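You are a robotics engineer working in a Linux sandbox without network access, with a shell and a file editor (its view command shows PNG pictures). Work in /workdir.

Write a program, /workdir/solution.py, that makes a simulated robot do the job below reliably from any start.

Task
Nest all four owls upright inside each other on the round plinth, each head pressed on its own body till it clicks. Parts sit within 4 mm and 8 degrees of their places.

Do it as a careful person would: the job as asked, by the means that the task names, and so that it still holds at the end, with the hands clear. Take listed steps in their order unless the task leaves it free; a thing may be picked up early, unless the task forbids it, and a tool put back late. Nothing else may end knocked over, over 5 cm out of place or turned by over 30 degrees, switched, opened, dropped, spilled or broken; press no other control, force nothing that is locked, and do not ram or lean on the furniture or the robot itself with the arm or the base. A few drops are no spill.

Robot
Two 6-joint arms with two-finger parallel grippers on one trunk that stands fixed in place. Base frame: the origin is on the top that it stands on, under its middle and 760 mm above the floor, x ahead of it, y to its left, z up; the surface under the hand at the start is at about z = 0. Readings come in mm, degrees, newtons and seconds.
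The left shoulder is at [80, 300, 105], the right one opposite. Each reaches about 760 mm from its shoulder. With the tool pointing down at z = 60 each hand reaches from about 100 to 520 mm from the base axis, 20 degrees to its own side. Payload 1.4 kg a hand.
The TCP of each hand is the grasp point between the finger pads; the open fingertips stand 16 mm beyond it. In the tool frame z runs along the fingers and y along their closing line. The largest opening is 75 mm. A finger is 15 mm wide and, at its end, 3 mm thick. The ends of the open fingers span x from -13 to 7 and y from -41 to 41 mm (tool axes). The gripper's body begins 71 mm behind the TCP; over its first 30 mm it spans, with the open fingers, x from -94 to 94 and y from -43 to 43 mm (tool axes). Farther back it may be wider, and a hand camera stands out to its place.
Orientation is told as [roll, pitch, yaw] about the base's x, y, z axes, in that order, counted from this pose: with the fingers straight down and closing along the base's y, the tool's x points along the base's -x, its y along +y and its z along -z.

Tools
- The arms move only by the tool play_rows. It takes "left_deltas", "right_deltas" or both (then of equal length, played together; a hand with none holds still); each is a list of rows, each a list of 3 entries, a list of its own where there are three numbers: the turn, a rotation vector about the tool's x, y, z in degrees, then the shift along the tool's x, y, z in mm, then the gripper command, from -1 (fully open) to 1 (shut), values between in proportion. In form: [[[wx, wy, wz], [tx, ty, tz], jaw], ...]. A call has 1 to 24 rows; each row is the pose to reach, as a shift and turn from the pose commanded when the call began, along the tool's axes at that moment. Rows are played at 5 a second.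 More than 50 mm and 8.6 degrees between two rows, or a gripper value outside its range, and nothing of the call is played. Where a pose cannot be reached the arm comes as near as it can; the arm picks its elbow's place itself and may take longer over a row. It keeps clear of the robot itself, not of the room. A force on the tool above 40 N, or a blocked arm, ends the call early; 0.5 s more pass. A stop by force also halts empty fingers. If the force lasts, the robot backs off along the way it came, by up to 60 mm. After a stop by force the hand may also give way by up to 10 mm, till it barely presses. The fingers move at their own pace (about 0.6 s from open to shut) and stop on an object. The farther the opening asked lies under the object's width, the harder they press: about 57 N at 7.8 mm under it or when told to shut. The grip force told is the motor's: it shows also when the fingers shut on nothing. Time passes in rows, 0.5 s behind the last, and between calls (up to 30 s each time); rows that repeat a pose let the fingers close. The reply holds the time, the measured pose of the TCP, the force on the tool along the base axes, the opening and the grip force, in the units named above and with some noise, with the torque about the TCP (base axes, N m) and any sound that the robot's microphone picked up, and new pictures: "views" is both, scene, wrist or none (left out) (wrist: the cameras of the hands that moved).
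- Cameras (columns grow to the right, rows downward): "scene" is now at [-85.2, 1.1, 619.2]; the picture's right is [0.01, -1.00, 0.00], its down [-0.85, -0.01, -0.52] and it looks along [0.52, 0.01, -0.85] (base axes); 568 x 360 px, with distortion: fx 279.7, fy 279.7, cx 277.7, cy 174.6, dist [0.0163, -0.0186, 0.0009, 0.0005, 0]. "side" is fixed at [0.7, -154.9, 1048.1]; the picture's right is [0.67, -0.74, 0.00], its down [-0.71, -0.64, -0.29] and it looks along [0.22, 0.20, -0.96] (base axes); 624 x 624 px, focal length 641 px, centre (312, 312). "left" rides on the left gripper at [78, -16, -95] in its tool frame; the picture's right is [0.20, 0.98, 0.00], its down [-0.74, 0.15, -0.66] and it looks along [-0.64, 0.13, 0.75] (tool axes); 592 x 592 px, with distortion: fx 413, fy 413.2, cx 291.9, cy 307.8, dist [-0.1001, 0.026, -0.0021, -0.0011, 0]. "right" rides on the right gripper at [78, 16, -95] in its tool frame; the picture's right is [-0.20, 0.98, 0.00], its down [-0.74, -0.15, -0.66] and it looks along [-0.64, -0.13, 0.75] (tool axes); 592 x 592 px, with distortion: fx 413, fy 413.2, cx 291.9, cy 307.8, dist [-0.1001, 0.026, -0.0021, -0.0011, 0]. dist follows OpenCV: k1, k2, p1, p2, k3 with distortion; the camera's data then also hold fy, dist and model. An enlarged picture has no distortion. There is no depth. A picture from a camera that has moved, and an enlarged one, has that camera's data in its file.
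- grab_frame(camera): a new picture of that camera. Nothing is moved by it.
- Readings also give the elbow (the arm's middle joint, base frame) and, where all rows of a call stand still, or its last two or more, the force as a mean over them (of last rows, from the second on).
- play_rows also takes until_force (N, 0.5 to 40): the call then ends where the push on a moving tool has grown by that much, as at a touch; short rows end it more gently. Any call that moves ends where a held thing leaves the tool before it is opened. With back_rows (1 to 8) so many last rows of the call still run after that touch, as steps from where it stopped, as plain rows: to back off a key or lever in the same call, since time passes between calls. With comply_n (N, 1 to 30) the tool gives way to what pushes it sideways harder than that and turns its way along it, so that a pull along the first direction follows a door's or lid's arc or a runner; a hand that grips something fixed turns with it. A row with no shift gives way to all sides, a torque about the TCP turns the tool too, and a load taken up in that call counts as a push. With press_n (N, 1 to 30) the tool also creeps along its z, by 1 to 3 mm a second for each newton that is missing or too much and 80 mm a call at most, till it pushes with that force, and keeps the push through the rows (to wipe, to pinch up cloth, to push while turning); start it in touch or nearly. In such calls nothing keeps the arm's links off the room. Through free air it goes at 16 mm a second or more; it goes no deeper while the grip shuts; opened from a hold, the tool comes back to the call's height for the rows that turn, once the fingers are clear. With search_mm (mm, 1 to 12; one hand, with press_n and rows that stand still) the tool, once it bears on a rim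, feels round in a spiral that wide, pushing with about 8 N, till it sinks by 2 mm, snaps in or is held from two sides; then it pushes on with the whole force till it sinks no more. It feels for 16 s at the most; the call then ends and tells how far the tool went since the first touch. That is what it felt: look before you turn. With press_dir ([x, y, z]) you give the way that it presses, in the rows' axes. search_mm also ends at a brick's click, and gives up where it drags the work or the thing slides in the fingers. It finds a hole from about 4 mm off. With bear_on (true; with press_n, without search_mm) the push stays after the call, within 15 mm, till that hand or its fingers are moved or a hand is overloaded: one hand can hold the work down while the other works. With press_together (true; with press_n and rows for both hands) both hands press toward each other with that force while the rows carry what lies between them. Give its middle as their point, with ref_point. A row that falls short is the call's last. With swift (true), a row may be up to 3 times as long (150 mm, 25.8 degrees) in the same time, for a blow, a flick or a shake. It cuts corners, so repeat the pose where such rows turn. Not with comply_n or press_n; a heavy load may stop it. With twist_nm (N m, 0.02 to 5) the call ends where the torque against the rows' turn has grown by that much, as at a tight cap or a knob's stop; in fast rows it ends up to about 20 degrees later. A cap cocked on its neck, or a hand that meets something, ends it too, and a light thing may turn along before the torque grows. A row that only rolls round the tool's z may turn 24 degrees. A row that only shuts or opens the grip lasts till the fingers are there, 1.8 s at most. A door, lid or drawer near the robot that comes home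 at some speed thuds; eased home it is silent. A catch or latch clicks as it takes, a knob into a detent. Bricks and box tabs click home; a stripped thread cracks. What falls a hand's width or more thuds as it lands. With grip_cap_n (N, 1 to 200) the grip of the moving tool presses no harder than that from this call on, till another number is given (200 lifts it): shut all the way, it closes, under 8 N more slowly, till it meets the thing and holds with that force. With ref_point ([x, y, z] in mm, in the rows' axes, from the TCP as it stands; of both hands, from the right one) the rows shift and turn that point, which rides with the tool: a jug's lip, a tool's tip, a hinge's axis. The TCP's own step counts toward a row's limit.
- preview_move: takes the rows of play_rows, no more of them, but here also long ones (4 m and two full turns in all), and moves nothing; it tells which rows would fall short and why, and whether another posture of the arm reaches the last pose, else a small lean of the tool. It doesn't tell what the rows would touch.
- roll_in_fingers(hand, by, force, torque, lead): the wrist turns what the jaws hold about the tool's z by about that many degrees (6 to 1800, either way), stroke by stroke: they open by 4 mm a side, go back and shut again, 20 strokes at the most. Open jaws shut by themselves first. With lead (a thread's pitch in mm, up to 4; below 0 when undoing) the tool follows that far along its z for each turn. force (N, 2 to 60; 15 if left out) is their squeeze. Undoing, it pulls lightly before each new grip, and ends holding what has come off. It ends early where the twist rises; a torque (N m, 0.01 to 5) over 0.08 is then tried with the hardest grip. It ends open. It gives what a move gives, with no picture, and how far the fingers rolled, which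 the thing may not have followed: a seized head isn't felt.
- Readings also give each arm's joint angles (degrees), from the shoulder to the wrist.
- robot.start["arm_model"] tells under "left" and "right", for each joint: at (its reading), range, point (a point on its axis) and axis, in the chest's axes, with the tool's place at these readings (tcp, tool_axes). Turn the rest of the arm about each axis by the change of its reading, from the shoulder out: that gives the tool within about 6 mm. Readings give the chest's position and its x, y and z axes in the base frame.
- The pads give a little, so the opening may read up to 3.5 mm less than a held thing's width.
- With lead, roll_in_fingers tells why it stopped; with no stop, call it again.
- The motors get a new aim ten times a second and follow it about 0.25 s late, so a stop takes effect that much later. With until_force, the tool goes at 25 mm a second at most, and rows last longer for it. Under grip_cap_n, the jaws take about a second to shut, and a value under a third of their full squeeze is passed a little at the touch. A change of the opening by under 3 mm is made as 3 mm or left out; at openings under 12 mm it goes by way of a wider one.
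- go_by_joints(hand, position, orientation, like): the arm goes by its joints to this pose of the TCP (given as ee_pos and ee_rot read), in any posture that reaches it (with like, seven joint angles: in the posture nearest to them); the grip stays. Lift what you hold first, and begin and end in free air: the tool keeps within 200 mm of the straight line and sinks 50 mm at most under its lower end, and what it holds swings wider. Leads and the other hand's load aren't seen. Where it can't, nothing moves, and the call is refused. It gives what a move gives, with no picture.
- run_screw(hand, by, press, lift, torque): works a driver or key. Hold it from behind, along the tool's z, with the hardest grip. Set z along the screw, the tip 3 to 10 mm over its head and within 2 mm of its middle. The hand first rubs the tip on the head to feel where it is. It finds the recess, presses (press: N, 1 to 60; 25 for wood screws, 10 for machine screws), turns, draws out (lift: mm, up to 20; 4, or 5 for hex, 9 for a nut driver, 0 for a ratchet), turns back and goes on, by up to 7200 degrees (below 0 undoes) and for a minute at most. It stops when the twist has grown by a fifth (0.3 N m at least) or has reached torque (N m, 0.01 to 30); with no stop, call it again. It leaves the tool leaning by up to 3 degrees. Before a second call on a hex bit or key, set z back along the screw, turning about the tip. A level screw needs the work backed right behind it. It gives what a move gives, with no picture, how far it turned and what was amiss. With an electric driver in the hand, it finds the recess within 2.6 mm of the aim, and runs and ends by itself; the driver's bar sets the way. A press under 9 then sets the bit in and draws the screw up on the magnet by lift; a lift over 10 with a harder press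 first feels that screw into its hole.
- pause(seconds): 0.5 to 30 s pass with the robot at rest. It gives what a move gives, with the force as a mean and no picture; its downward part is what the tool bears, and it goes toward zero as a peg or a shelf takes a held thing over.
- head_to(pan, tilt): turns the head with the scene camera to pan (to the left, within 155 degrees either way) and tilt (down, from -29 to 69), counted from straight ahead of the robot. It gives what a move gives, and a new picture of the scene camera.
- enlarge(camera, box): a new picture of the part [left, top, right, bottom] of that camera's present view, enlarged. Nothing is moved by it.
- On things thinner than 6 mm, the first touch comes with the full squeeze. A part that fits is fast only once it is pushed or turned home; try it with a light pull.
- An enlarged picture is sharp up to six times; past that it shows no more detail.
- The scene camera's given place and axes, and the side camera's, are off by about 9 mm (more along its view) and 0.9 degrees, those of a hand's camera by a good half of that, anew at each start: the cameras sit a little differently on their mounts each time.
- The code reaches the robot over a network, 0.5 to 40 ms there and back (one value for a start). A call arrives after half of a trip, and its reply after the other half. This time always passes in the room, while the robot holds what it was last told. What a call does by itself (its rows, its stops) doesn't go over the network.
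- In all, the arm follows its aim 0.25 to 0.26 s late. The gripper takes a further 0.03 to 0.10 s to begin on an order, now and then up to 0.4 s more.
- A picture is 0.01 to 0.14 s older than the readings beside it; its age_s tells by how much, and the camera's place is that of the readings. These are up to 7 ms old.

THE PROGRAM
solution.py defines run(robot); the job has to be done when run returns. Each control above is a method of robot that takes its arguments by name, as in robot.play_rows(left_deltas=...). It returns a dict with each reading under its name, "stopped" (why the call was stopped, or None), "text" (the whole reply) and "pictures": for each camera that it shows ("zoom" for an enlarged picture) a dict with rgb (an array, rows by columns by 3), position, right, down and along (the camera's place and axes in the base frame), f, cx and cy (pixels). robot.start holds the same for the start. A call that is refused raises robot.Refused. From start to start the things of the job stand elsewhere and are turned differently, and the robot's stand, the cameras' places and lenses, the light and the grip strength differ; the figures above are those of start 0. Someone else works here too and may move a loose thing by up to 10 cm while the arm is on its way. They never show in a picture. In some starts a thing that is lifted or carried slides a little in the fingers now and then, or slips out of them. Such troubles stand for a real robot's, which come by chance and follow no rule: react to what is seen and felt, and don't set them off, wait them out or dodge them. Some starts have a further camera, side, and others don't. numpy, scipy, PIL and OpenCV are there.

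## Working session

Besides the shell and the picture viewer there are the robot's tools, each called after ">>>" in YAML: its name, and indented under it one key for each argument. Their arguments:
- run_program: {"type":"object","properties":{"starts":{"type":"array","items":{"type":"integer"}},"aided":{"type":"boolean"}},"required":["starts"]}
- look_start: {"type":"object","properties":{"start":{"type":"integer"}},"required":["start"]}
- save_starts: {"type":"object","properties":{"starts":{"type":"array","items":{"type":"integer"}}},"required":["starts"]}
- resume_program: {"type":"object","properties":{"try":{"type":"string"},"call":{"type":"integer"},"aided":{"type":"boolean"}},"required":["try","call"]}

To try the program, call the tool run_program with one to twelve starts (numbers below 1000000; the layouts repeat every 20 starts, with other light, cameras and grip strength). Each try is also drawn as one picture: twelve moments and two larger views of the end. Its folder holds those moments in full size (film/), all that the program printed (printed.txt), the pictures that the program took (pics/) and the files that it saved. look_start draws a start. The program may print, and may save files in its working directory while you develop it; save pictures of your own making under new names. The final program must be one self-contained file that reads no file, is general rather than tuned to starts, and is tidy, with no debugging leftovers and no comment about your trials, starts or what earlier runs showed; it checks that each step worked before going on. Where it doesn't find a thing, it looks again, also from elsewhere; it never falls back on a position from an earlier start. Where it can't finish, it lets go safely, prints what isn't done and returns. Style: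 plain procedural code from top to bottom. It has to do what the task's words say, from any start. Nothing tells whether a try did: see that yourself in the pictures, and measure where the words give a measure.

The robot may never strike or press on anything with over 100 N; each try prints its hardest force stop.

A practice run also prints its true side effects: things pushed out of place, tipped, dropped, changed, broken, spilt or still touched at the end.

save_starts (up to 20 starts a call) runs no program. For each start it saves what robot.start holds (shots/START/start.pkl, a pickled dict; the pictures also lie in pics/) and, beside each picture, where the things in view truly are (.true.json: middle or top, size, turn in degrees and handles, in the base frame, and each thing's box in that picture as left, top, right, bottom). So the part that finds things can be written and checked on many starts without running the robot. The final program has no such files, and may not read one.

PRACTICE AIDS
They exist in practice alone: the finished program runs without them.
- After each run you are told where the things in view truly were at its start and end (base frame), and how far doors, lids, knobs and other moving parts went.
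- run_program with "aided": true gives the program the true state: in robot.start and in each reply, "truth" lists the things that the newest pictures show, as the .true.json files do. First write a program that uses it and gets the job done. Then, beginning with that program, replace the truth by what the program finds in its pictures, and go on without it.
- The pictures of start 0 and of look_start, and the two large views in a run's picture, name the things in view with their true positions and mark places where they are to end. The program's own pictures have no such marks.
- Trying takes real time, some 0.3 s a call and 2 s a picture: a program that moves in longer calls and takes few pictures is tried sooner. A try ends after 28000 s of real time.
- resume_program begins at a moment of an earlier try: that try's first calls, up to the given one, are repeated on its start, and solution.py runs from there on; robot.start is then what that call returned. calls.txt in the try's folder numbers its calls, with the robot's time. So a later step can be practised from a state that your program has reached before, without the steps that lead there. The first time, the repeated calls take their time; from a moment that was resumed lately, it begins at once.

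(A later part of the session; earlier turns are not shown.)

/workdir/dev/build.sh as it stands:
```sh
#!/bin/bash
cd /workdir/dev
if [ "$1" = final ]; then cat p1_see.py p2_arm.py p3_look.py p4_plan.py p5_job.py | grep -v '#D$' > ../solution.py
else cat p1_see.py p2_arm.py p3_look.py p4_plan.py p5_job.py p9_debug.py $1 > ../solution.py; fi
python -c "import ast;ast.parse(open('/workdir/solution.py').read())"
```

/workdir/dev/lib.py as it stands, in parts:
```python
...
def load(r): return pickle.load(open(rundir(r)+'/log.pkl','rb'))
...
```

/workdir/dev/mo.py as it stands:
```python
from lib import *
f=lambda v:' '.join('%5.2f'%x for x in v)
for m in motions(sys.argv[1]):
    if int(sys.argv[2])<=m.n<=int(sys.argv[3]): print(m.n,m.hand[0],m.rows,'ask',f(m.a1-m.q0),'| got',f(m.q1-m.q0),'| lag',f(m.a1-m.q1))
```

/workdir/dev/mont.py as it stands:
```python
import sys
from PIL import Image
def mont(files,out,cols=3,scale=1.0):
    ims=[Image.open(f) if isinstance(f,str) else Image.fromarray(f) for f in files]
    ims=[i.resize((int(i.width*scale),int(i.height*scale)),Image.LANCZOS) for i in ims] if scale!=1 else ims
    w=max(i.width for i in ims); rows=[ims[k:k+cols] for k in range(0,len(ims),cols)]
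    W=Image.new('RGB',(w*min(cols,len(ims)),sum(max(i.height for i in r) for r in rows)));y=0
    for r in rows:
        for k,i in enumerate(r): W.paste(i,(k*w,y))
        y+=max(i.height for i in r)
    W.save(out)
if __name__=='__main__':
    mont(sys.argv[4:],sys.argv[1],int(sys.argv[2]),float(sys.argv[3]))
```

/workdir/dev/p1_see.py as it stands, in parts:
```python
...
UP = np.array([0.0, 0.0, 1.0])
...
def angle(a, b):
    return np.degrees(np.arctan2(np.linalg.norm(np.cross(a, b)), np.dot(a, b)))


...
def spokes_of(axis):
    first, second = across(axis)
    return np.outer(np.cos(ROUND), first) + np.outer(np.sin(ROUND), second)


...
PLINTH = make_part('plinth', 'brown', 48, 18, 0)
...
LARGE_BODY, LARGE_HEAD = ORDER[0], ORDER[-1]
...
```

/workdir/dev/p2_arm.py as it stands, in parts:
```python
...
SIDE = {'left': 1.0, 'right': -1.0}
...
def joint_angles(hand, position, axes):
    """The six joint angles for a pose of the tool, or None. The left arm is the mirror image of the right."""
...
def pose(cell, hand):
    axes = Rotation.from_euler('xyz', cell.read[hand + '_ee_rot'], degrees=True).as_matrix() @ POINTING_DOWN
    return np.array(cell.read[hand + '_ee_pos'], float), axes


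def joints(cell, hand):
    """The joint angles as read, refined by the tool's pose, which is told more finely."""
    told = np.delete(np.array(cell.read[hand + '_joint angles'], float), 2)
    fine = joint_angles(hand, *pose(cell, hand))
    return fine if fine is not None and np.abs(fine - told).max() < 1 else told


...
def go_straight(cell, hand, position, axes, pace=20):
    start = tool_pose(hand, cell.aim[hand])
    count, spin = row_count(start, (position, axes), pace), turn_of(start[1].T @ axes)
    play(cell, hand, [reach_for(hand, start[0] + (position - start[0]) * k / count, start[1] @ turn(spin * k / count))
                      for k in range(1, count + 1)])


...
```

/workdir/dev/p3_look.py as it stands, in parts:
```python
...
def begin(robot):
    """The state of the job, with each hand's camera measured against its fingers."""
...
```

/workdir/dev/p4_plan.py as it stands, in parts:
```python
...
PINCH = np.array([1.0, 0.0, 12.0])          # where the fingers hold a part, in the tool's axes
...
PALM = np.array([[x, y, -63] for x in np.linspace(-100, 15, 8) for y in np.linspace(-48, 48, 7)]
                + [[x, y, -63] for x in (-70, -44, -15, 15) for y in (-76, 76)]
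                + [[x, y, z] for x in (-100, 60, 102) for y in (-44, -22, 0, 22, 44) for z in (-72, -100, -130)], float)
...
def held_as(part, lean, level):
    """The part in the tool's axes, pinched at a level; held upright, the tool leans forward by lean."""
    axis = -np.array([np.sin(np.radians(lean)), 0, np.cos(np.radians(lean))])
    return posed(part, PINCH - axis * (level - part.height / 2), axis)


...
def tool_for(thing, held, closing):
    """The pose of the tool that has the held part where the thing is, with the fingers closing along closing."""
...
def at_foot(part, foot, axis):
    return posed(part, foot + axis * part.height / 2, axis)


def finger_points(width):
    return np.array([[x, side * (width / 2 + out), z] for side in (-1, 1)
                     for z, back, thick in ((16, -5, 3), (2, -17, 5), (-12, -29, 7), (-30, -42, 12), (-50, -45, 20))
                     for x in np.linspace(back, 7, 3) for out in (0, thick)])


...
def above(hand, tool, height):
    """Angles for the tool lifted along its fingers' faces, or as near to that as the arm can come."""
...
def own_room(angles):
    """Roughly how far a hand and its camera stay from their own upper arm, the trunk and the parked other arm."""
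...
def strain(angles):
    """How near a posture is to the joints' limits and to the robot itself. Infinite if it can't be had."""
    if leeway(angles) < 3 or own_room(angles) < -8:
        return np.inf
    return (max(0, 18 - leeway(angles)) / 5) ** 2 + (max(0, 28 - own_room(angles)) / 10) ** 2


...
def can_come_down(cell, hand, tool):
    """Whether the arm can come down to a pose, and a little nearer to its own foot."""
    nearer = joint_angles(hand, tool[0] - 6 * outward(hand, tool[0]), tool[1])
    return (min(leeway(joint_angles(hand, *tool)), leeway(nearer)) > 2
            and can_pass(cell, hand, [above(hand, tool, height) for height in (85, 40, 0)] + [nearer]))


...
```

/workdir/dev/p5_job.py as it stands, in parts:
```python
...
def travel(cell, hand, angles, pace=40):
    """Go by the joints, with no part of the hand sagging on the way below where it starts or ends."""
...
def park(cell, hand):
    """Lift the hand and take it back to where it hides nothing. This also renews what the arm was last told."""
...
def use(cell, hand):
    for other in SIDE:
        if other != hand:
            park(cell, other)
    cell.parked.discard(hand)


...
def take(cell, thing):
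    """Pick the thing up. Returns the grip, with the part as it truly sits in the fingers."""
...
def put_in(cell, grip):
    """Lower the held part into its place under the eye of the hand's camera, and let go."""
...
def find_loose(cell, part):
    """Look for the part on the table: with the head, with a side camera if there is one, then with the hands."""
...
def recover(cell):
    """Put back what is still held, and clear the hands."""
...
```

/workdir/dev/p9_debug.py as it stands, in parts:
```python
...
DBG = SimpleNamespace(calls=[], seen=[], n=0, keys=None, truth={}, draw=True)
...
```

View /workdir/runs/017_start16/film.png

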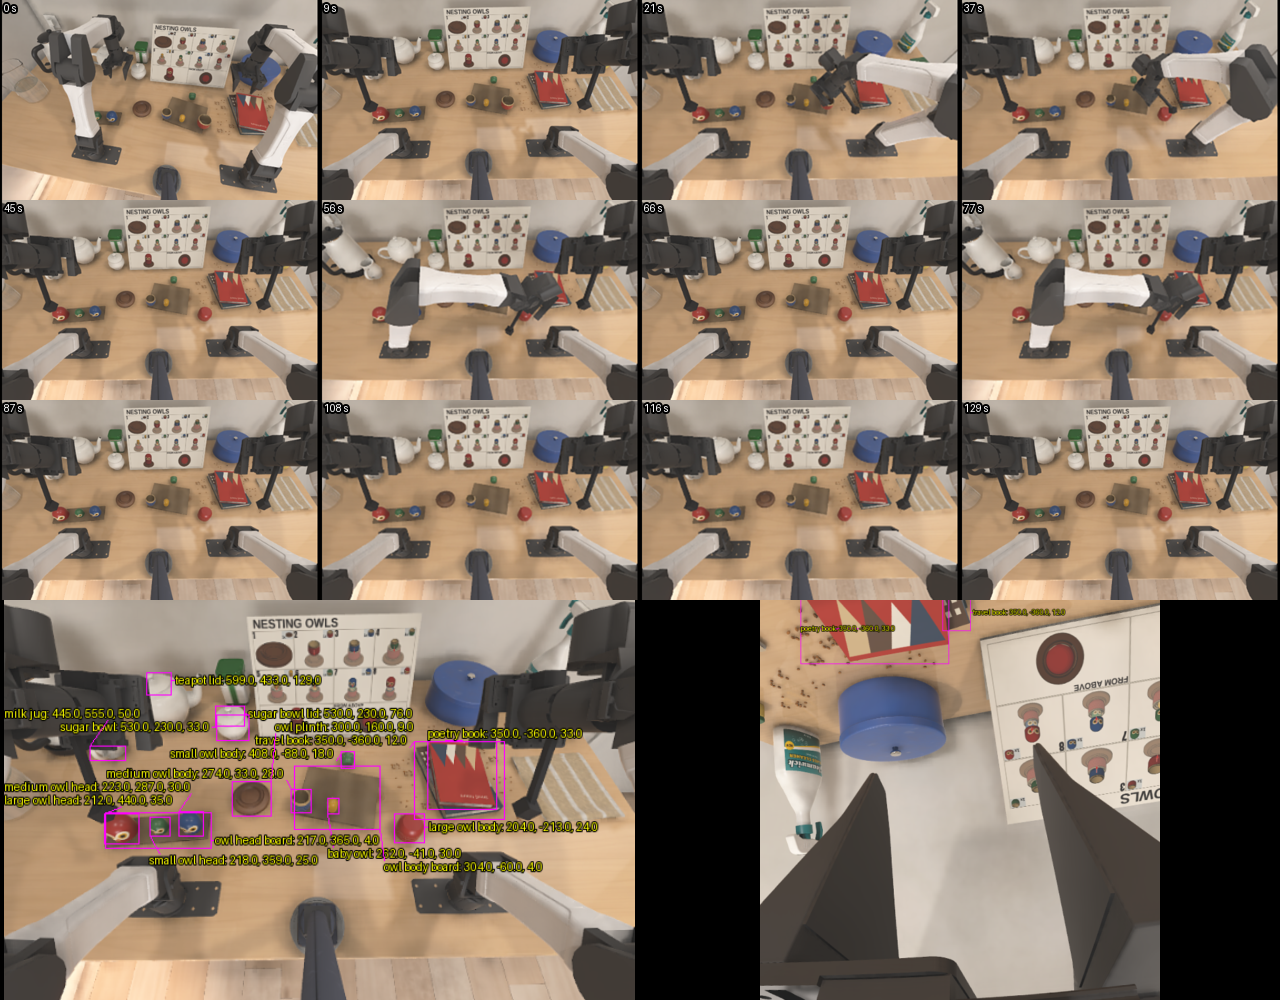

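```bash
cd /workdir/dev; python - <<'E'
from lib import *
calls,seen=load('017_start16')
for n in (24,25,26,27):
    print(n,calls[n][0],{k:(v if 'deltas' not in k else np.array([r[0]+r[1]+[r[2]] for r in v]).round(1).tolist()) for k,v in calls[n][1].items()})
    print(calls[n][2]['text'][:1800])
E
```

```text
24 play_rows {'right_deltas': [[-0.2, 1.5, 0.0, 2.1, -0.3, 7.1, -1.0]]}
clock: 22.9
left_ee_pos: [249.3, 299.5, 261.9]
left_ee_rot: [-0.2, -44.9, -0.1]
left_wrist_force: [-0.4, -0.4, 0.9]
left_wrist_torque: [-0.01, 0.01, 0.01]
left_opening: 74.9
left_grasp_force: 0.1
left_joint angles: [-0.2, -39.6, 0.0, 105.5, 69.2, 89.5, -0.2]
left_elbow: [-88.0, 299.1, 309.0]
right_ee_pos: [256.0, -137.9, 51.9]
right_ee_rot: [0.2, -17.9, 45.1]
right_wrist_force: [-1.2, -1.5, -0.1]
right_wrist_torque: [0.04, -0.03, -0.01]
right_opening: 74.9
right_grasp_force: 0.0
right_joint angles: [39.2, -8.6, 0.0, 128.9, 41.9, 88.0, -5.5]
right_elbow: [45.1, -312.1, 366.0]
right joints allow a turn about the tool's z of: [130.0, -120.0]
chest position: [-0.0, -0.1, 104.9]
chest axes: [[1.0, 0.0, 0.0], [0.0, 1.0, 0.0], [0.0, 0.0, 1.0]]
head pan, tilt: [0.0, 58.0]
25 play_rows {'right_deltas': [[0.0, 0.0, 0.0, 0.0, 0.0, 0.0, 1.0]], 'grip_cap_n': 30}
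clock: 24.4
left_ee_pos: [249.3, 299.5, 261.9]
left_ee_rot: [-0.2, -44.9, -0.1]
left_wrist_force: [0.9, -0.9, 1.2]
left_mean force: [-0.11, -0.7, 0.9]
left_wrist_torque: [0.01, 0.04, -0.01]
left_opening: 74.9
left_grasp_force: 0.1
left_joint angles: [-0.2, -39.6, 0.0, 105.5, 69.2, 89.5, -0.3]
left_elbow: [-88.0, 299.1, 309.0]
right_ee_pos: [256.1, -138.2, 51.6]
right_ee_rot: [0.1, -17.9, 45.0]
right_wrist_force: [0.1, -0.8, 0.9]
right_mean force: [0.29, -0.21, 0.55]
right_wrist_torque: [-0.01, 0.0, 0.02]
right_opening: 56.8
right_grasp_force: 27.5
right_joint angles: [39.2, -8.5, 0.0, 128.9, 41.9, 88.1, -5.5]
right_elbow: [45.1, -312.1, 366.0]
right joints allow a turn about the tool's z of: [130.0, -120.0]
chest position: [-0.0, -0.1, 104.9]
chest axes: [[1.0, 0.0, 0.0], [0.0, 1.0, 0.0], [0.0, 0.0, 1.0]]
head pan, tilt: [0.0, 58.0]
26 play_rows {'right_deltas': [[0.1, -0.3, 0.0, -3.5, -0.3, -10.3, 1.0], [0.1, -0.3, 0.0, -6.4, -0.2, -20.0, 1.0], [0.1, -0.3, 0.0, -10.4, -0.3, -31.7, 1.0], [0.1, -0.3, 0.0, -13.9, -0.2, -43.8, 1.0], [0.1, -0.3, 0.0, -20.0, -0.3, -59.3, 1.0], [0.1, -0.3, 0.0, -25.1, -0.2, -75.3, 1.0], [0.1, -0.3, 0.0, -29.0, -0.1, -91.5, 1.0]]}
clock: 26.5
left_ee_pos: [249.3, 299.5, 261.9]
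left_ee_rot: [-0.2, -44.9, -0.1]
left_wrist_force: [1.0, -0.6, 1.0]
left_wrist_torque: [-0.02, 0.01, 0.01]
left_opening: 74.9
left_grasp_force: 0.0
left_joint angles: [-0.2, -39.6, 0.0, 105.5, 69.2, 89.5, -0.3]
left_elbow: [-88.0, 299.1, 309.0]
right_ee_pos: [255.9, -139.2, 142.6]
right_ee_rot: [0.3, -17.3, 45.0]
right_wrist_force: [0.0, 0.2, -0.2]
right_wrist_torque: [0.0, -0.03, -0.01]
right_opening: 41.9
right_grasp_force: 0.1
right_joint angles: [39.0, -10.4, 0.0, 109.5, 63.7, 88.0, -5.7]
right_elbow: [39.0, -316.8, 365.0]
right joints allow a turn about the tool's z of: [130.0, -120.0]
chest position: [-0.0, -0.1, 104.9]
chest axes: [[1.0, 0.0, 0.0], [0.0, 1.0, 0.0], [0.0, 0.0, 1.0]]
head pan, tilt: [0.0, 58.0]
stopped in row 7 (right hand): the held thing left the tool; the commanded pose is now the measured one
27 play_rows {'right_deltas': [[0.2, -1.8, -0.1, -0.9, 0.2, -7.4, 1.0]]}
clock: 27.2
left_ee_pos: [249.3, 299.2, 261.8]
left_ee_rot: [-0.2, -44.8, -0.2]
left_wrist_force: [0.0, 0.5, 0.4]
left_wrist_torque: [-0.01, 0.0, -0.02]
left_opening: 74.9
left_grasp_force: 0.1
left_joint angles: [-0.1, -39.5, 0.0, 105.5, 69.2, 89.5, -0.2]
left_elbow: [-88.0, 300.0, 308.9]
right_ee_pos: [255.5, -140.2, 147.9]
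right_ee_rot: [0.0, -18.6, 45.0]
right_wrist_force: [1.8, -0.1, 0.0]
right_wrist_torque: [-0.01, 0.01, -0.04]
right_opening: 25.1
right_grasp_force: 0.0
right_joint angles: [39.0, -11.7, 0.0, 109.5, 63.7, 88.1, -5.7]
right_elbow: [33.9, -320.9, 364.0]
right joints allow a turn about the tool's z of: [130.0, -120.0]
chest position: [-0.0, -0.1, 104.9]
chest axes: [[1.0, 0.0, 0.0], [0.0, 1.0, 0.0], [0.0, 0.0, 1.0]]
head pan, tilt: [0.0, 58.0]
```

```bash
cd /workdir; awk '/===== baby/{p=1} p' runs/017_start12/trace.txt | cut -c1-250 | head -70; cat runs/017_start12/printed.txt
```

```text
147 ===== baby 109.30
155    spot far 1.00 paper 0 baby [198.4 -184.5 17.7] [0.02 1.00 -0.02] m 0.97
155    lead 0.97
155   thing baby [199.0 -185.0 17.0] tilt 91 m 0.97 true [208.0, -205.0, 12.0] 93
155   thing plinth [244.0 -120.0 9.0] tilt 0 m 0.00 true [250.0, -140.0, 9.0] 0
156 preview left hand would fall short: row 1 (row 1: the arm would meet the other arm; short by 10.0 mm and 2.0 degrees; another po
158 grip right cost 34.3 lean 110 q [36.0 -24.0 145.0 47.0 75.0 -52.0] [52.0 26.0 94.0 54.0 71.0 -74.0] stopover [283.9 19.5 12.5] [-0.60 0.80 0.00]
160    again baby [203.5 -187.3 14.0] [0.06 1.00 -0.01] m 0.81
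163    follow baby [203.8 -191.4 13.8] [0.07 1.00 0.00] m 0.96
166    follow baby [203.8 -194.2 13.5] [0.07 1.00 -0.02] m 0.86
168 pinch miss [-0.09 0.27 -0.49]
171    follow baby [204.8 -194.6 104.9] [0.07 1.00 -0.02] m 0.77
171 held [1.7 0.0 12.9] [-0.94 0.00 0.33] open 23.30
191    spot far 0.99 paper 0 baby [274.7 19.9 22.3] [-0.62 0.78 -0.02] m 0.93
191    lead 0.93
191   thing baby [278.0 20.0 17.0] tilt 91 m 0.93 true [280.0, 1.0, 12.0] 93
191   thing plinth [249.0 -123.0 9.0] tilt 0 m 0.00 true [250.0, -140.0, 9.0] 0
193 preview left hand would fall short: row 1, 2, 3, 4 (row 1: the arm would meet the other arm; short by 6.0 mm and 1.0 degrees; no
195 grip right cost 34.1 lean 90 q [65.0 21.0 104.0 43.0 97.0 -64.0] [65.0 -25.0 147.0 58.0 90.0 -62.0] stopover [148.5 -203.0 12.5] [-0.60 0.80 0.00]
197    again baby [270.2 19.6 11.7] [-0.60 0.80 0.04] m 0.93
200    follow baby [271.2 14.6 13.5] [-0.58 0.81 0.00] m 0.93
205    follow baby [271.4 12.0 12.5] [-0.59 0.81 -0.00] m 0.90
206 pinch miss [0.74 -0.00 0.32]
209    follow baby [262.2 3.1 98.8] [-0.59 0.81 0.01] m 0.77
209 held [1.4 -0.0 11.1] [-1.00 -0.01 -0.03] open 23.30
220 TEXT ["right hand out of reach, approached as far as the arm can: row 1 (row 1: the arm would meet the robot's body; short by 3.0 mm and 2.0 degrees)"]
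220 TROUBLE the right arm stopped: out of reach
230    spot far 1.01 paper 0 baby [141.8 -218.2 12.7] [-0.61 0.78 -0.11] m 0.89
230    lead 0.89
230   thing baby [140.0 -216.0 18.0] tilt 96 m 0.89 true [154.0, -234.0, 12.0] 93
230   thing plinth [241.0 -123.0 9.0] tilt 0 m 0.00 true [250.0, -140.0, 9.0] 0
231 preview left hand would fall short: row 3, 4 (row 3: the arm would meet the robot's body; short by 42.0 mm and 0.0 degrees; no c
232 preview left hand would fall short: row 2, 3, 4 (row 2: the arm would meet the other arm; short by 15.0 mm and 0.0 degrees; no c
233 preview right hand would fall short: row 3, 4 (row 3: the arm would meet the robot's body; short by 19.0 mm and 0.0 degrees; no 
235 grip right cost 34.1 lean -128 q [-5.0 -4.0 146.0 64.0 70.0 45.0] [-15.0 26.0 115.0 71.0 68.0 31.0] stopover [260.6 -263.4 12.5] [-0.60 0.80 0.00]
237    again baby [155.4 -227.6 10.6] [-0.59 0.81 -0.03] m 0.93
240    follow baby [153.8 -230.2 8.9] [-0.58 0.81 -0.07] m 0.97
244    follow baby [153.2 -231.5 8.7] [-0.58 0.81 -0.04] m 1.00
252 TEXT ['stopped in row 2 (right hand): the force on the tool passed its limit at 43 N (the readings are from after the stop); the commanded pose is now the measured one']
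252 TROUBLE the right arm stopped: stopped in row 2 (right hand): the force on the tool passed its limit at 43 N (the readings are from after the stop); the commanded pose is now the measured one
260    spot far 1.01 paper 0 baby [155.1 -227.1 18.0] [-0.31 0.48 -0.82] m 0.82
260    lead 0.74
261   thing baby [152.0 -225.0 24.0] tilt 145 m 0.82 true [154.0, -234.0, 12.0] 93
261   thing plinth [256.0 -135.0 9.0] tilt 0 m 0.00 true [250.0, -140.0, 9.0] 0
263 grip right cost 33.8 lean 110 q [76.0 10.0 134.0 70.0 105.0 -34.0] [50.0 26.0 95.0 55.0 71.0 -77.0] stopover [296.2 5.4 12.5] [-0.60 0.80 0.00]
265    again baby [136.0 -219.5 6.5] [-0.59 0.81 0.03] m 0.83
266 preview right hand would fall short: row 3, 4 (row 3: the arm would meet the robot's body; short by 36.0 mm and 0.0 degrees; no 
267 preview right hand would fall short: row 3, 4 (row 3: the arm would meet the robot's body; short by 36.0 mm and 0.0 degrees; no 
268 preview left hand would fall short: row 1, 2, 3, 4 (row 1: the arm would meet the other arm; short by 226.0 mm and 24.0 degrees;
269 preview left hand would fall short: row 1, 2, 3, 4 (row 1: the arm would meet the other arm; short by 250.0 mm and 25.0 degrees;
270 preview left hand would fall short: row 1, 2, 3, 4 (row 1: the arm would meet the other arm; short by 233.0 mm and 27.0 degrees;
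271 preview right hand would fall short: row 3, 4 (row 3: the arm would meet the robot's body; short by 29.0 mm and 0.0 degrees; no 
273 grip right cost 33.9 lean -110 q [5.0 -6.0 145.0 63.0 79.0 59.0] [22.0 18.0 114.0 65.0 100.0 -30.0] stopover [279.7 -269.6 12.5] [-0.60 -0.80 0.00]
274 TEXT ["right hand out of reach, approached as far as the arm can: row 7 (row 7: the arm would meet the robot's body; short by 3.0 mm and 7.0 degrees)"]
274 TROUBLE the right arm stopped: out of reach
275 TEXT ["right hand out of reach, approached as far as the arm can: row 2 (row 2: the arm would meet the robot's body; short by 10.0 mm and 8.0 degrees)"]
276 TEXT ["right hand out of reach, approached as far as the arm can: row 1 (row 1: the arm would meet the robot's body; short by 10.0 mm and 7.0 degrees)"]
277 TEXT ["right hand out of reach, approached as far as the arm can: row 1 (row 1: the arm would meet the robot's body; short by 10.0 mm and 8.0 degrees)"]
278 TEXT ["right hand out of reach, approached as far as the arm can: row 1 (row 1: the arm would meet the robot's body; short by 11.0 mm and 8.0 degrees)"]
278 TROUBLE the right arm stopped: out of reach
279 TEXT ["right hand out of reach, approached as far as the arm can: row 1 (row 1: the arm would meet the robot's body; short by 10.0 mm and 8.0 degrees)"]
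baby: the right arm stopped: out of reach
baby: the right arm stopped: stopped in row 2 (right hand): the force on the tool passed its limit at 43 N (the readings are from after the stop); the commanded pose is now the measured one
baby: the right arm stopped: out of reach
while clearing the hands: the right arm stopped: out of reach
while clearing the hands: the right arm stopped: out of reach
while clearing the hands: the right arm stopped: out of reach
baby: the right arm stopped: out of reach
while clearing the hands: the right arm stopped: out of reach
Not done: baby, small head, medium head, large head
```

View /workdir/runs/017_start12/film.png

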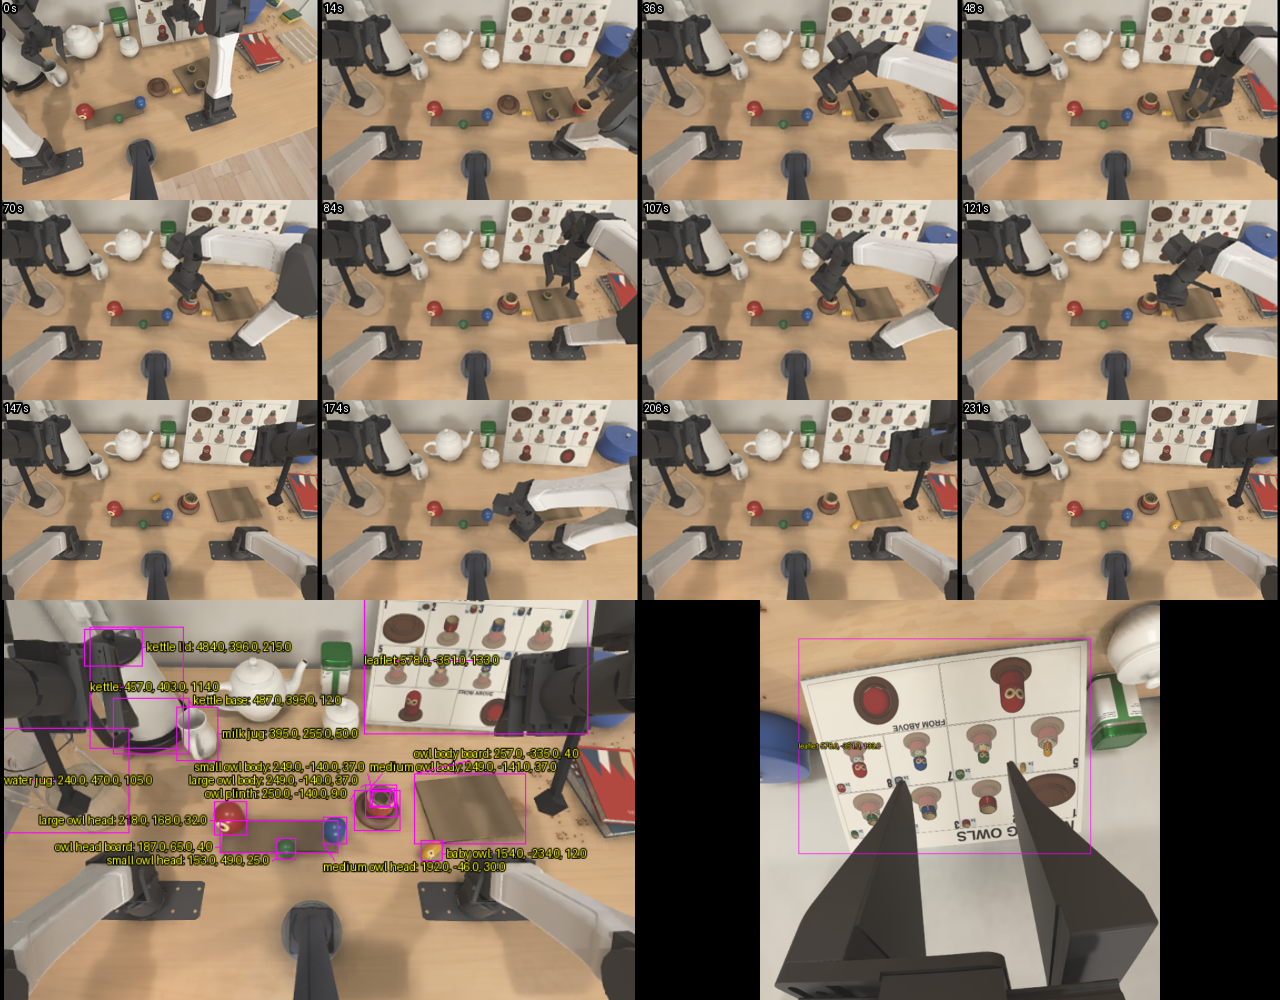

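```bash
cd /workdir/dev; cat > /tmp/w/t_grip.py <<'E'

GRIP_FORCE = 10
def real_run(robot):
    cell = begin(robot)
    try:
        grip = take(cell, find_loose(cell, LARGE_BODY))
        put_in(cell, grip)
    except Trouble as t:
        print(t, cell.read['clock'])
    recover(cell)
    robot.head_to(pan=0, tilt=58)
E
./build.sh /tmp/w/t_grip.py
```

```text
(no output)
```

>>> run_program:
  starts: [16]
  aided: true

```text
start 16: the program ran to its end; ended at 71 s after 80 calls; force stops 0; side effects: none; picture: runs/018_start16/film.png
truly, at the start (base frame, mm): large owl body middle [257.0, -140.0, 32.0], turned -77.0 degrees; medium owl body middle [274.0, 33.0, 28.0], turned -46.0 degrees; small owl body middle [408.0, -88.0, 18.0], turned -81.0 degrees; baby owl middle [261.0, -41.0, 30.0], turned 175.0 degrees; large owl head middle [212.0, 440.0, 35.0], turned -86.0 degrees; medium owl head middle [223.0, 287.0, 30.0], turned -86.0 degrees; small owl head middle [218.0, 359.0, 25.0], turned -86.0 degrees; poetry book middle [350.0, -360.0, 33.0], turned 85.0 degrees; travel book middle [350.0, -360.0, 12.0], turned 98.0 degrees; sugar bowl lid middle [530.0, 230.0, 76.0], turned 90.0 degrees; sugar bowl middle [530.0, 230.0, 33.0], turned 90.0 degrees; owl plinth middle [300.0, 160.0, 9.0], turned -90.0 degrees; owl head board middle [217.0, 365.0, 4.0], turned -86.0 degrees; teapot lid middle [599.0, 433.0, 129.0], turned 110.0 degrees; teapot middle [600.0, 430.0, 59.0], turned 110.0 degrees; milk jug middle [445.0, 555.0, 50.0], turned -170.0 degrees
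truly, at the end (base frame, mm): large owl body middle [301.0, 161.0, 37.0], turned -62.0 degrees; medium owl body middle [274.0, 33.0, 28.0], turned -46.0 degrees; small owl body middle [408.0, -88.0, 18.0], turned -81.0 degrees; baby owl middle [261.0, -41.0, 30.0], turned 175.0 degrees; large owl head middle [212.0, 440.0, 35.0], turned -86.0 degrees; medium owl head middle [223.0, 287.0, 30.0], turned -86.0 degrees; small owl head middle [218.0, 359.0, 25.0], turned -86.0 degrees; poetry book middle [350.0, -360.0, 33.0], turned 85.0 degrees; owl head board middle [217.0, 365.0, 4.0], turned -86.0 degrees; travel book middle [350.0, -360.0, 12.0], turned 98.0 degrees; owl plinth middle [300.0, 160.0, 9.0], turned -90.0 degrees; owl body board middle [304.0, -60.0, 4.0], turned -103.0 degrees; sugar bowl lid middle [530.0, 230.0, 76.0], turned 90.0 degrees; sugar bowl middle [530.0, 230.0, 33.0], turned 90.0 degrees; milk jug middle [445.0, 555.0, 50.0], turned -170.0 degrees; teapot lid middle [599.0, 433.0, 129.0], turned 110.0 degrees
```

```bash
cd /workdir; cat runs/018_start16/printed.txt; cut -c1-200 runs/018_start16/trace.txt | tail -32
```

```text
0 camera left [-7.8 6.0 9.8] 0.95
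0 camera right [-12.6 -1.4 10.8] 0.92
10    spot far 1.01 paper 0 plinth [293.5 154.9 2.9] [0.01 0.00 1.00] m 0.93
10    spot far 1.01 paper 0 plinth [293.6 154.9 2.9] [0.01 0.00 1.00] m 0.94
11    spot far 1.00 paper 0 large body [201.8 434.4 21.8] [-0.01 -0.00 -1.00] m 0.72
11    lead -0.10
12    spot far 1.00 paper 0 large body [253.4 -145.7 29.4] [0.01 0.01 1.00] m 0.93
12    lead 0.47
12   thing large body [254.0 -146.0 28.0] tilt 1 m 0.93 true [257.0, -140.0, 32.0] 0
12   thing plinth [290.0 153.0 9.0] tilt 0 m 0.00 true [300.0, 160.0, 9.0] 0
14 grip right cost -0.5 lean 18 q [38.0 -10.0 130.0 42.0 88.0 -7.0] [63.0 50.0 48.0 64.0 91.0 3.0] stopover None
16    again large body [259.6 -135.2 32.8] [-0.03 -0.03 1.00] m 0.78
19    follow large body [258.5 -135.7 33.1] [-0.02 -0.02 1.00] m 0.89
23    follow large body [258.1 -136.0 31.2] [-0.01 -0.02 1.00] m 0.91
26 pinch miss [-0.2 -0.4 1.6]
29    follow large body [257.0 -137.7 121.5] [-0.01 -0.01 1.00] m 0.88
29 held [5.5 -0.2 18.8] [-0.29 0.01 -0.96] open 57.10
33    nest foot 90.9 off [-24.3 -37.3] tilt 1.4 m 0.77 0.91 base [300.2 168.9 12.1] [0.00 -0.03]
35    nest foot 46.6 off [-0.3 3.4] tilt 2.6 m 0.84 0.91 base [301.2 167.5 11.9] [-0.01 -0.03]
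45 steer to 21 by [0.3 -3.4 -25.6] miss [0.4 1.4 3.3]
46    nest foot 16.9 off [0.0 -1.6] tilt 0.2 m 0.87 0.92 base [300.5 166.9 12.9] [-0.01 -0.03]
56 steer to 21 by [-0.0 1.6 4.1] miss [-2.5 -0.8 -1.4]
57    nest foot 22.0 off [2.4 0.8] tilt 1.1 m 0.87 0.92 base [300.7 167.0 13.2] [-0.01 -0.03]
67 steer to 21 by [-2.4 -0.8 -1.0] miss [-0.7 -1.3 0.7]
68    nest foot 20.6 off [0.6 1.4] tilt 0.9 m 0.87 0.93 base [300.7 166.9 12.9] [-0.01 -0.03]
70 steer to 21 by [-0.6 -1.4 0.4] miss [0.3 0.2 1.7]
71    nest foot 19.9 off [0.04 -0.20] tilt 0.7 m 0.87 0.93 base [300.3 166.9 12.4] [-0.01 -0.03]
72 steer to 13.50 by [-0.0 0.2 -6.4] miss [0.26 -0.38 0.15]
73    nest foot 13.9 off [0.36 0.48] tilt 0.3 m 0.81 0.92 base [299.7 166.6 11.8] [-0.01 -0.03]
```

```bash
cd /workdir/dev; sed -i 's/GRIP_FORCE = 10/GRIP_FORCE = 30/' /tmp/w/t_grip.py; ./build.sh /tmp/w/t_grip.py
```

```text
(no output)
```

>>> run_program:
  starts: [16]
  aided: true

```text
start 16: the program ran to its end; ended at 60 s after 66 calls; force stops 0; side effects: none; picture: runs/019_start16/film.png
truly, at the start (base frame, mm): large owl body middle [257.0, -140.0, 32.0], turned -77.0 degrees; medium owl body middle [274.0, 33.0, 28.0], turned -46.0 degrees; small owl body middle [408.0, -88.0, 18.0], turned -81.0 degrees; baby owl middle [261.0, -41.0, 30.0], turned 175.0 degrees; large owl head middle [212.0, 440.0, 35.0], turned -86.0 degrees; medium owl head middle [223.0, 287.0, 30.0], turned -86.0 degrees; small owl head middle [218.0, 359.0, 25.0], turned -86.0 degrees; poetry book middle [350.0, -360.0, 33.0], turned 85.0 degrees; travel book middle [350.0, -360.0, 12.0], turned 98.0 degrees; sugar bowl lid middle [530.0, 230.0, 76.0], turned 90.0 degrees; sugar bowl middle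 [530.0, 230.0, 33.0], turned 90.0 degrees; owl plinth middle [300.0, 160.0, 9.0], turned -90.0 degrees; owl head board middle [217.0, 365.0, 4.0], turned -86.0 degrees; teapot lid middle [599.0, 433.0, 129.0], turned 110.0 degrees; teapot middle [600.0, 430.0, 59.0], turned 110.0 degrees; milk jug middle [445.0, 555.0, 50.0], turned -170.0 degrees
truly, at the end (base frame, mm): large owl body middle [301.0, 161.0, 37.0], turned -62.0 degrees; medium owl body middle [274.0, 33.0, 28.0], turned -46.0 degrees; small owl body middle [408.0, -88.0, 18.0], turned -81.0 degrees; baby owl middle [262.0, -41.0, 30.0], turned 175.0 degrees; large owl head middle [212.0, 440.0, 35.0], turned -86.0 degrees; medium owl head middle [223.0, 287.0, 30.0], turned -86.0 degrees; small owl head middle [218.0, 359.0, 25.0], turned -86.0 degrees; poetry book middle [350.0, -360.0, 33.0], turned 85.0 degrees; owl head board middle [217.0, 365.0, 4.0], turned -86.0 degrees; travel book middle [350.0, -360.0, 12.0], turned 98.0 degrees; owl plinth middle [300.0, 160.0, 9.0], turned -90.0 degrees; sugar bowl lid middle [530.0, 230.0, 76.0], turned 90.0 degrees; owl body board middle [304.0, -60.0, 4.0], turned -103.0 degrees; sugar bowl middle [530.0, 230.0, 33.0], turned 90.0 degrees; milk jug middle [445.0, 555.0, 50.0], turned -170.0 degrees; teapot lid middle [599.0, 433.0, 129.0], turned 110.0 degrees
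```

```bash
cd /workdir/dev; python - <<'E'
from lib import *
calls,seen=load('017_start12')
for n in list(range(219,224))+list(range(245,256))+list(range(274,281)):
    name,k,rep=calls[n]
    if name!='play_rows': print(n,name); continue
    rows=k.get('right_deltas'); c=SimpleNamespace(read=rep)
    print(n,len(rows),np.array(rows[-1][0]+rows[-1][1]).round(1),'pos',rep['right_ee_pos'],'q',joints(c,'right').round(1),'room %.0f'%own_room(joints(c,'right')),rep['right_wrist_force'],rep['text'].split('\n')[-1][:150] if 'head pan' not in rep['text'].split('\n')[-1] else '')
E
```

```text
219 1 [-2.2  1.2 -0.1  1.3  2.5  4.5] pos [140.4, -219.7, 16.0] q [ 67.2  -9.  143.2  62.9  91.6 -60.4] room 26 [-0.4, -0.3, 4.5] 
220 1 [-2.2  1.2 -0.1  1.3  2.5  4.5] pos [140.4, -219.7, 15.9] q [ 67.1  -8.  142.7  63.2  91.5 -60.5] room 27 [-1.6, 1.4, 6.4] 
221 1 [0. 0. 0. 0. 0. 0.] pos [140.4, -219.7, 16.0] q [ 67.1  -8.1 142.7  63.3  91.5 -60.5] room 27 [-0.2, 1.7, 6.9] 
222 1 [0. 0. 0. 0. 0. 0.] pos [137.8, -222.2, 17.4] q [ 67.2  -8.2 142.7  64.1  91.2 -60.2] room 24 [-0.7, 1.5, 6.4] 
223 6 [ 38.5 -21.8   1.2  -2.8 -10.  -92.2] pos [153.4, -189.4, 97.0] q [ 68.4 -52.  143.1  64.1  93.  -58.7] room 22 [-1.5, 0.2, 0.1] 
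245 1 [ 1.4  0.7  0.3 -4.2 -1.   4.7] pos [159.5, -236.1, 21.2] q [-11.3   3.6 142.7  62.9  70.5  40.1] room 31 [-2.2, 0.0, 7.5] 
246 1 [ 0.4  0.3 -0.  -0.3 -0.3  0.1] pos [159.5, -235.9, 23.1] q [-11.2   4.4 142.   63.8  70.5  40.2] room 31 [-1.8, -0.2, 7.2] 
247 1 [ 1.   0.9  0.4 -0.3 -0.6  0.8] pos [159.5, -236.9, 24.4] q [-11.5   5.4 141.4  64.6  70.6  39.6] room 31 [-1.2, -0.3, 11.8] 
248 1 [ 0.7  1.4  0.3 -0.3  0.4  0.6] pos [160.0, -236.5, 27.6] q [-11.6   6.9 140.2  66.1  70.3  39.3] room 33 [-1.2, -1.7, 16.5] 
249 1 [ 1.5  1.9  0.6 -0.9 -0.1  0.5] pos [160.6, -236.8, 32.1] q [-11.7   9.1 138.6  68.4  70.2  39. ] room 34 [-1.0, -1.9, 20.0] 
250 1 [ 2.3  2.9  1.  -0.8 -0.2  0.9] pos [161.1, -237.5, 38.0] q [-12.1  12.8 136.3  71.6  70.   38.1] room 36 [2.8, -2.9, 24.7] 
251 1 [ 3.   4.7  1.3 -0.5 -0.1  1.6] pos [164.3, -238.3, 45.5] q [-12.8  17.9 133.1  75.7  69.4  36.9] room 41 [4.5, -8.7, 32.6] 
252 2 [ 4.4  7.2  2.1 -0.6 -1.   2.4] pos [165.2, -238.3, 60.1] q [-13.6  20.7 130.7  80.9  68.4  35.3] room 40 [0.0, -2.3, 5.5] stopped in row 2 (right hand): the force on the tool passed its limit at 43 N (the readings are from after the stop); the commanded pose is now the me
253 6 [-24.2 -34.2 -16.5  43.4  -9.6 -43.4] pos [176.8, -240.7, 114.1] q [-13.1 -24.8 132.3  79.   68.6  35.4] room 38 [1.3, -0.5, 1.2] stops so far: 1, the hardest at 43 N
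254 11 [  -0.1  -53.1  -55.7  -44.3   52.8 -152.9] pos [248.3, -295.7, 248.8] q [  3.1 -41.4 109.4  67.2  92.4   1.4] room 72 [0.4, -0.4, -1.7] stops so far: 1, the hardest at 43 N
255 go_by_joints
274 22 [-50.9  14.2 158.   -1.4   6.9  14.6] pos [140.0, -236.2, 97.8] q [ 55.2 -17.7 129.4  80.1  98.2  -7.4] room -5 [0.4, 0.5, 0.6] stops so far: 1, the hardest at 43 N
275 5 [  4.6 -35.4   5.1  20.9  -3.6 -43.7] pos [139.2, -237.3, 107.1] q [ 55.  -24.6 129.5  80.4  98.2  -6.9] room -6 [-0.1, 1.4, 0.4] stops so far: 1, the hardest at 43 N
276 4 [  3.8 -30.9   4.5  16.5  -3.5 -38.1] pos [139.1, -236.8, 107.7] q [ 55.3 -25.1 129.5  80.3  98.2  -6.9] room -6 [0.0, 1.3, 0.6] stops so far: 1, the hardest at 43 N
277 4 [  3.7 -30.6   4.5  16.3  -3.6 -37.9] pos [139.0, -236.8, 107.7] q [ 55.3 -25.1 129.5  80.3  98.2  -6.8] room -6 [0.2, -0.1, 0.2] stops so far: 1, the hardest at 43 N
278 4 [  3.7 -30.6   4.5  16.3  -3.6 -37.8] pos [139.0, -236.8, 107.7] q [ 55.3 -25.1 129.5  80.3  98.2  -6.8] room -6 [0.0, 0.9, 1.1] stops so far: 1, the hardest at 43 N
279 4 [  3.7 -30.6   4.5  16.3  -3.6 -37.8] pos [139.0, -236.8, 107.7] q [ 55.3 -25.1 129.5  80.3  98.2  -6.8] room -6 [0.9, 0.3, 0.9] stops so far: 1, the hardest at 43 N
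280 4 [  3.7 -30.6   4.5  16.3  -3.6 -37.8] pos [132.6, -247.6, 148.9] q [ 54.8 -55.7 129.   80.6  98.4  -6.3] room -5 [-1.3, 1.5, 0.6] stops so far: 1, the hardest at 43 N
```

```bash
cd /workdir/dev; python - <<'E'
from lib import *
calls,seen=load('017_start12')
for n in (219,241,242,243,245,246,248,250,251):
    name,k,rep=calls[n]
    if name!='play_rows': continue
    c=SimpleNamespace(read=rep); p,R=pose(c,'right')
    P=p+PALM@R.T; i=P[:,2].argmin(); F=p+finger_points(47)@R.T
    print(n,p,'z',R[:,2],'x',R[:,0],'lowest palm',P[i],PALM[i],'fing',F[F[:,2].argmin()],'cam',p+R@[78,16,-95],rep['right_wrist_force'],rep['right_wrist_torque'])
E
python mo.py 017_start12 241 252; python mont.py /tmp/w/m.png 3 0.6 ../runs/017_start12/v237.jpg ../runs/017_start12/v240.jpg ../runs/017_start12/v244.jpg; ls ../runs/017_start12/film
```

```text
219 [ 140.4 -219.7   16. ] z [-0.09 -0.28 -0.96] x [ 0.62 -0.77  0.17] lowest palm [ 161.75 -104.43   46.03] [-70. -76. -63.] fing [ 156.55 -205.05   -6.54] cam [ 184.66 -261.97  123.79] [-0.4, -0.3, 4.5] [0.07, -0.02, 0.03]
241 [ 160.9 -235.    49. ] z [-0.39  0.42 -0.82] x [-0.43  0.7   0.56] lowest palm [ 267.82 -303.98   39.9 ] [-100.   48.  -63.] fing [ 178.41 -216.52   30.69] cam [ 176.83 -211.03  169.57] [1.3, 0.3, 0.6] [-0.01, 0.01, 0.05]
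242 [ 160.3 -235.1   28.2] z [-0.38  0.42 -0.83] x [-0.44  0.7   0.56] lowest palm [ 267.15 -304.35   20.38] [-100.   48.  -63.] fing [ 178.05 -216.69   10.06] cam [ 174.95 -211.01  148.91] [1.1, 0.4, 0.5] [-0.01, -0.01, 0.03]
243 [ 158.7 -235.1   24.8] z [-0.37  0.42 -0.83] x [-0.44  0.71  0.56] lowest palm [ 265.2  -304.93   17.38] [-100.   48.  -63.] fing [ 176.58 -216.84    6.64] cam [ 173.26 -210.72  145.46] [0.9, 0.9, -0.5] [0.01, 0.04, -0.01]
245 [ 159.5 -236.1   21.2] z [-0.39  0.42 -0.82] x [-0.43  0.71  0.56] lowest palm [ 266.2  -305.48   12.55] [-100.   48.  -63.] fing [ 177.07 -217.79    2.78] cam [ 175.47 -211.46  141.63] [-2.2, 0.0, 7.5] [-0.51, -0.84, -0.19]
246 [ 159.5 -235.9   23.1] z [-0.4   0.42 -0.81] x [-0.42  0.7   0.57] lowest palm [ 266.04 -305.23   12.33] [-100.   48.  -63.] fing [ 176.75 -217.52    4.45] cam [ 177.56 -211.71  143.32] [-1.8, -0.2, 7.2] [-0.53, -0.77, -0.14]
248 [ 160.  -236.5   27.6] z [-0.44  0.43 -0.79] x [-0.4   0.69  0.6 ] lowest palm [ 266.18 -305.12   10.6 ] [-100.   48.  -63.] fing [ 176.31 -217.68    8.54] cam [ 183.48 -214.57  147.32] [-1.2, -1.7, 16.5] [-1.05, -1.56, -0.26]
250 [ 161.1 -237.5   38. ] z [-0.53  0.46 -0.71] x [-0.33  0.66  0.67] lowest palm [ 264.73 -304.79    6.3 ] [-100.   48.  -63.] fing [ 175.1  -217.85   17.97] cam [ 198.05 -220.17  155.04] [2.8, -2.9, 24.7] [-1.6, -2.31, -0.25]
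251 [ 164.3 -238.3   45.5] z [-0.59  0.49 -0.64] x [-0.26  0.64  0.73] lowest palm [ 264.12 -304.49    1.6 ] [-100.   48.  -63.] fing [ 202.29 -244.56   24.7 ] cam [ 211.93 -226.12  159.29] [4.5, -8.7, 32.6] [-2.3, -3.2, -0.42]
241 r 1 ask -0.47 -1.30  2.98 -4.03  0.77  1.18 | got -0.67 -0.42  2.50 -3.52  0.73  0.53 | lag  0.20 -0.88  0.47 -0.51  0.04  0.66
242 r 2 ask -0.24  2.70  3.47 -6.96  0.25  0.25 | got -0.17  2.62  2.89 -6.13 -0.03 -0.05 | lag -0.07  0.09  0.58 -0.83  0.27  0.30
243 r 1 ask -0.14  0.17  1.16 -1.66  0.54  0.60 | got -0.17 -0.02  0.86 -1.05  0.07  0.20 | lag  0.03  0.19  0.30 -0.61  0.48  0.41
245 r 1 ask  0.01  2.95  0.12 -1.62  1.10  0.16 | got  0.02  1.65 -0.26 -0.67  0.31 -0.09 | lag -0.01  1.31  0.38 -0.96  0.79  0.25
246 r 1 ask -0.00  1.86  0.15 -0.80  0.90  0.10 | got  0.06  0.74 -0.63  0.90 -0.04  0.04 | lag -0.06  1.12  0.79 -1.70  0.93  0.07
247 r 1 ask -0.02  2.72  0.28 -1.36  1.09  0.03 | got -0.30  1.01 -0.66  0.81  0.08 -0.57 | lag  0.28  1.71  0.94 -2.17  1.01  0.60
248 r 1 ask  0.11  3.73  0.28 -1.84  0.74  0.24 | got -0.04  1.58 -1.16  1.52 -0.27 -0.26 | lag  0.15  2.16  1.44 -3.35  1.01  0.51
249 r 1 ask  0.06  5.14  0.28 -2.59  1.06  0.20 | got -0.11  2.16 -1.67  2.24 -0.07 -0.35 | lag  0.17  2.99  1.95 -4.83  1.13  0.55
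250 r 1 ask  0.07  7.33  0.28 -3.59  1.12  0.22 | got -0.42  3.65 -2.30  3.19 -0.20 -0.83 | lag  0.48  3.67  2.58 -6.78  1.32  1.05
251 r 1 ask  0.19  9.98  0.28 -4.88  0.94  0.28 | got -0.68  5.16 -3.20  4.13 -0.64 -1.23 | lag  0.87  4.82  3.48 -9.01  1.58  1.51
252 r 2 ask  0.28 13.89  0.28 -5.91  1.12  0.28 | got -0.87  2.77 -2.36  5.25 -0.98 -1.65 | lag  1.15 11.13  2.64 -11.16  2.10  1.93
00_0s.png
01_14s.png
02_36s.png
03_48s.png
04_70s.png
05_84s.png
06_107s.png
07_121s.png
08_147s.png
09_174s.png
10_206s.png
11_231s.png
```

View /workdir/start0/pics/000_side.png

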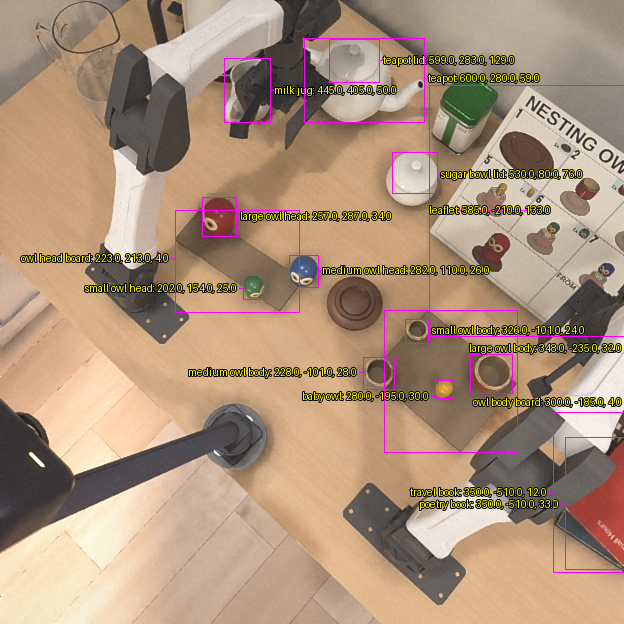

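```bash
cd /workdir/dev; cat > /tmp/w/t_touch.py <<'E'

def real_run(robot):
    cell = begin(robot)
    for hand in SIDE: park(cell, hand)
    robot.head_to(pan=0, tilt=58)
    truth = [t for t in DBG.truth.values()]
    hand = 'right'; use(cell, hand)
    spot = np.array([150., -10, 0]) if abs(DBG.truth['plinth']['centre'][1]-160) < 5 else np.array([310., 50, 0])
    for width in (25,):
      cell.width[hand] = width
      for lean in (10, 42, 50, 58, -36, -44, -52):
        held = held_as(PLINTH, lean, 0); best = []
        for way in spokes_of(UP):
            tool = tool_for(at_foot(PLINTH, spot + UP * 10, UP), held, way)
            q = joint_angles(hand, *tool)
            if strain(q) == np.inf: continue
            P = tool[0] + PALM @ tool[1].T; P = P[P[:, 2] < 90]
            room = min([np.linalg.norm((P - t['centre'])[:, :2], axis=1).min() - (110 if 'board' in t['name'] or 'book' in t['name'] else 50) for t in truth]) if len(P) else 50
            best.append((strain(q) + max(0, 20 - room) / 2 + (q[5]/80)**2, room, tool))
        best.sort(key=lambda b: b[0])
        ok = next((b for b in best[:12] if b[1] > -15 and can_come_down(cell, hand, b[2])), None)
        if ok is None: print(lean, 'none'); continue
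        tool = ok[2]
        try:
            travel(cell, hand, above(hand, tool, 110)); travel(cell, hand, above(hand, tool, 60), 20)
            for h in range(56, -16, -4):
                go_straight(cell, hand, tool[0] + UP * h, tool[1])
                p, R = pose(cell, hand); F = np.array(cell.read[hand + '_wrist_force']); T = np.array(cell.read[hand + '_wrist_torque'])
                if F[2] > 5:
                    real = np.array([[-94, 43, -71], [-94, -43, -71], [94, 16, -81]]) @ R.T + p
                    print('lean', lean, 'true lean %.0f' % angle(R[:, 2], -UP), 'q', joints(cell, hand).round(), 'pinch z %.1f' % (p + R @ PINCH)[2], 'tips %.1f' % (p + finger_points(width) @ R.T)[:, 2].min(), 'palm %.1f' % (p + PALM @ R.T)[:, 2].min(), 'spec', real[:, 2], 'F', F, 'lever', R.T @ (np.cross(UP, T) / F[2] * 1000), 'room %.0f' % ok[1])
                    robot.grab_frame(camera='scene')
                    break
            go_straight(cell, hand, tool[0] + UP * 50, tool[1]); travel(cell, hand, above(hand, tool, 130))
        except Trouble as t: print(lean, t)
        park(cell, hand); use(cell, hand)
E
./build.sh /tmp/w/t_touch.py
```

```text
(no output)
```

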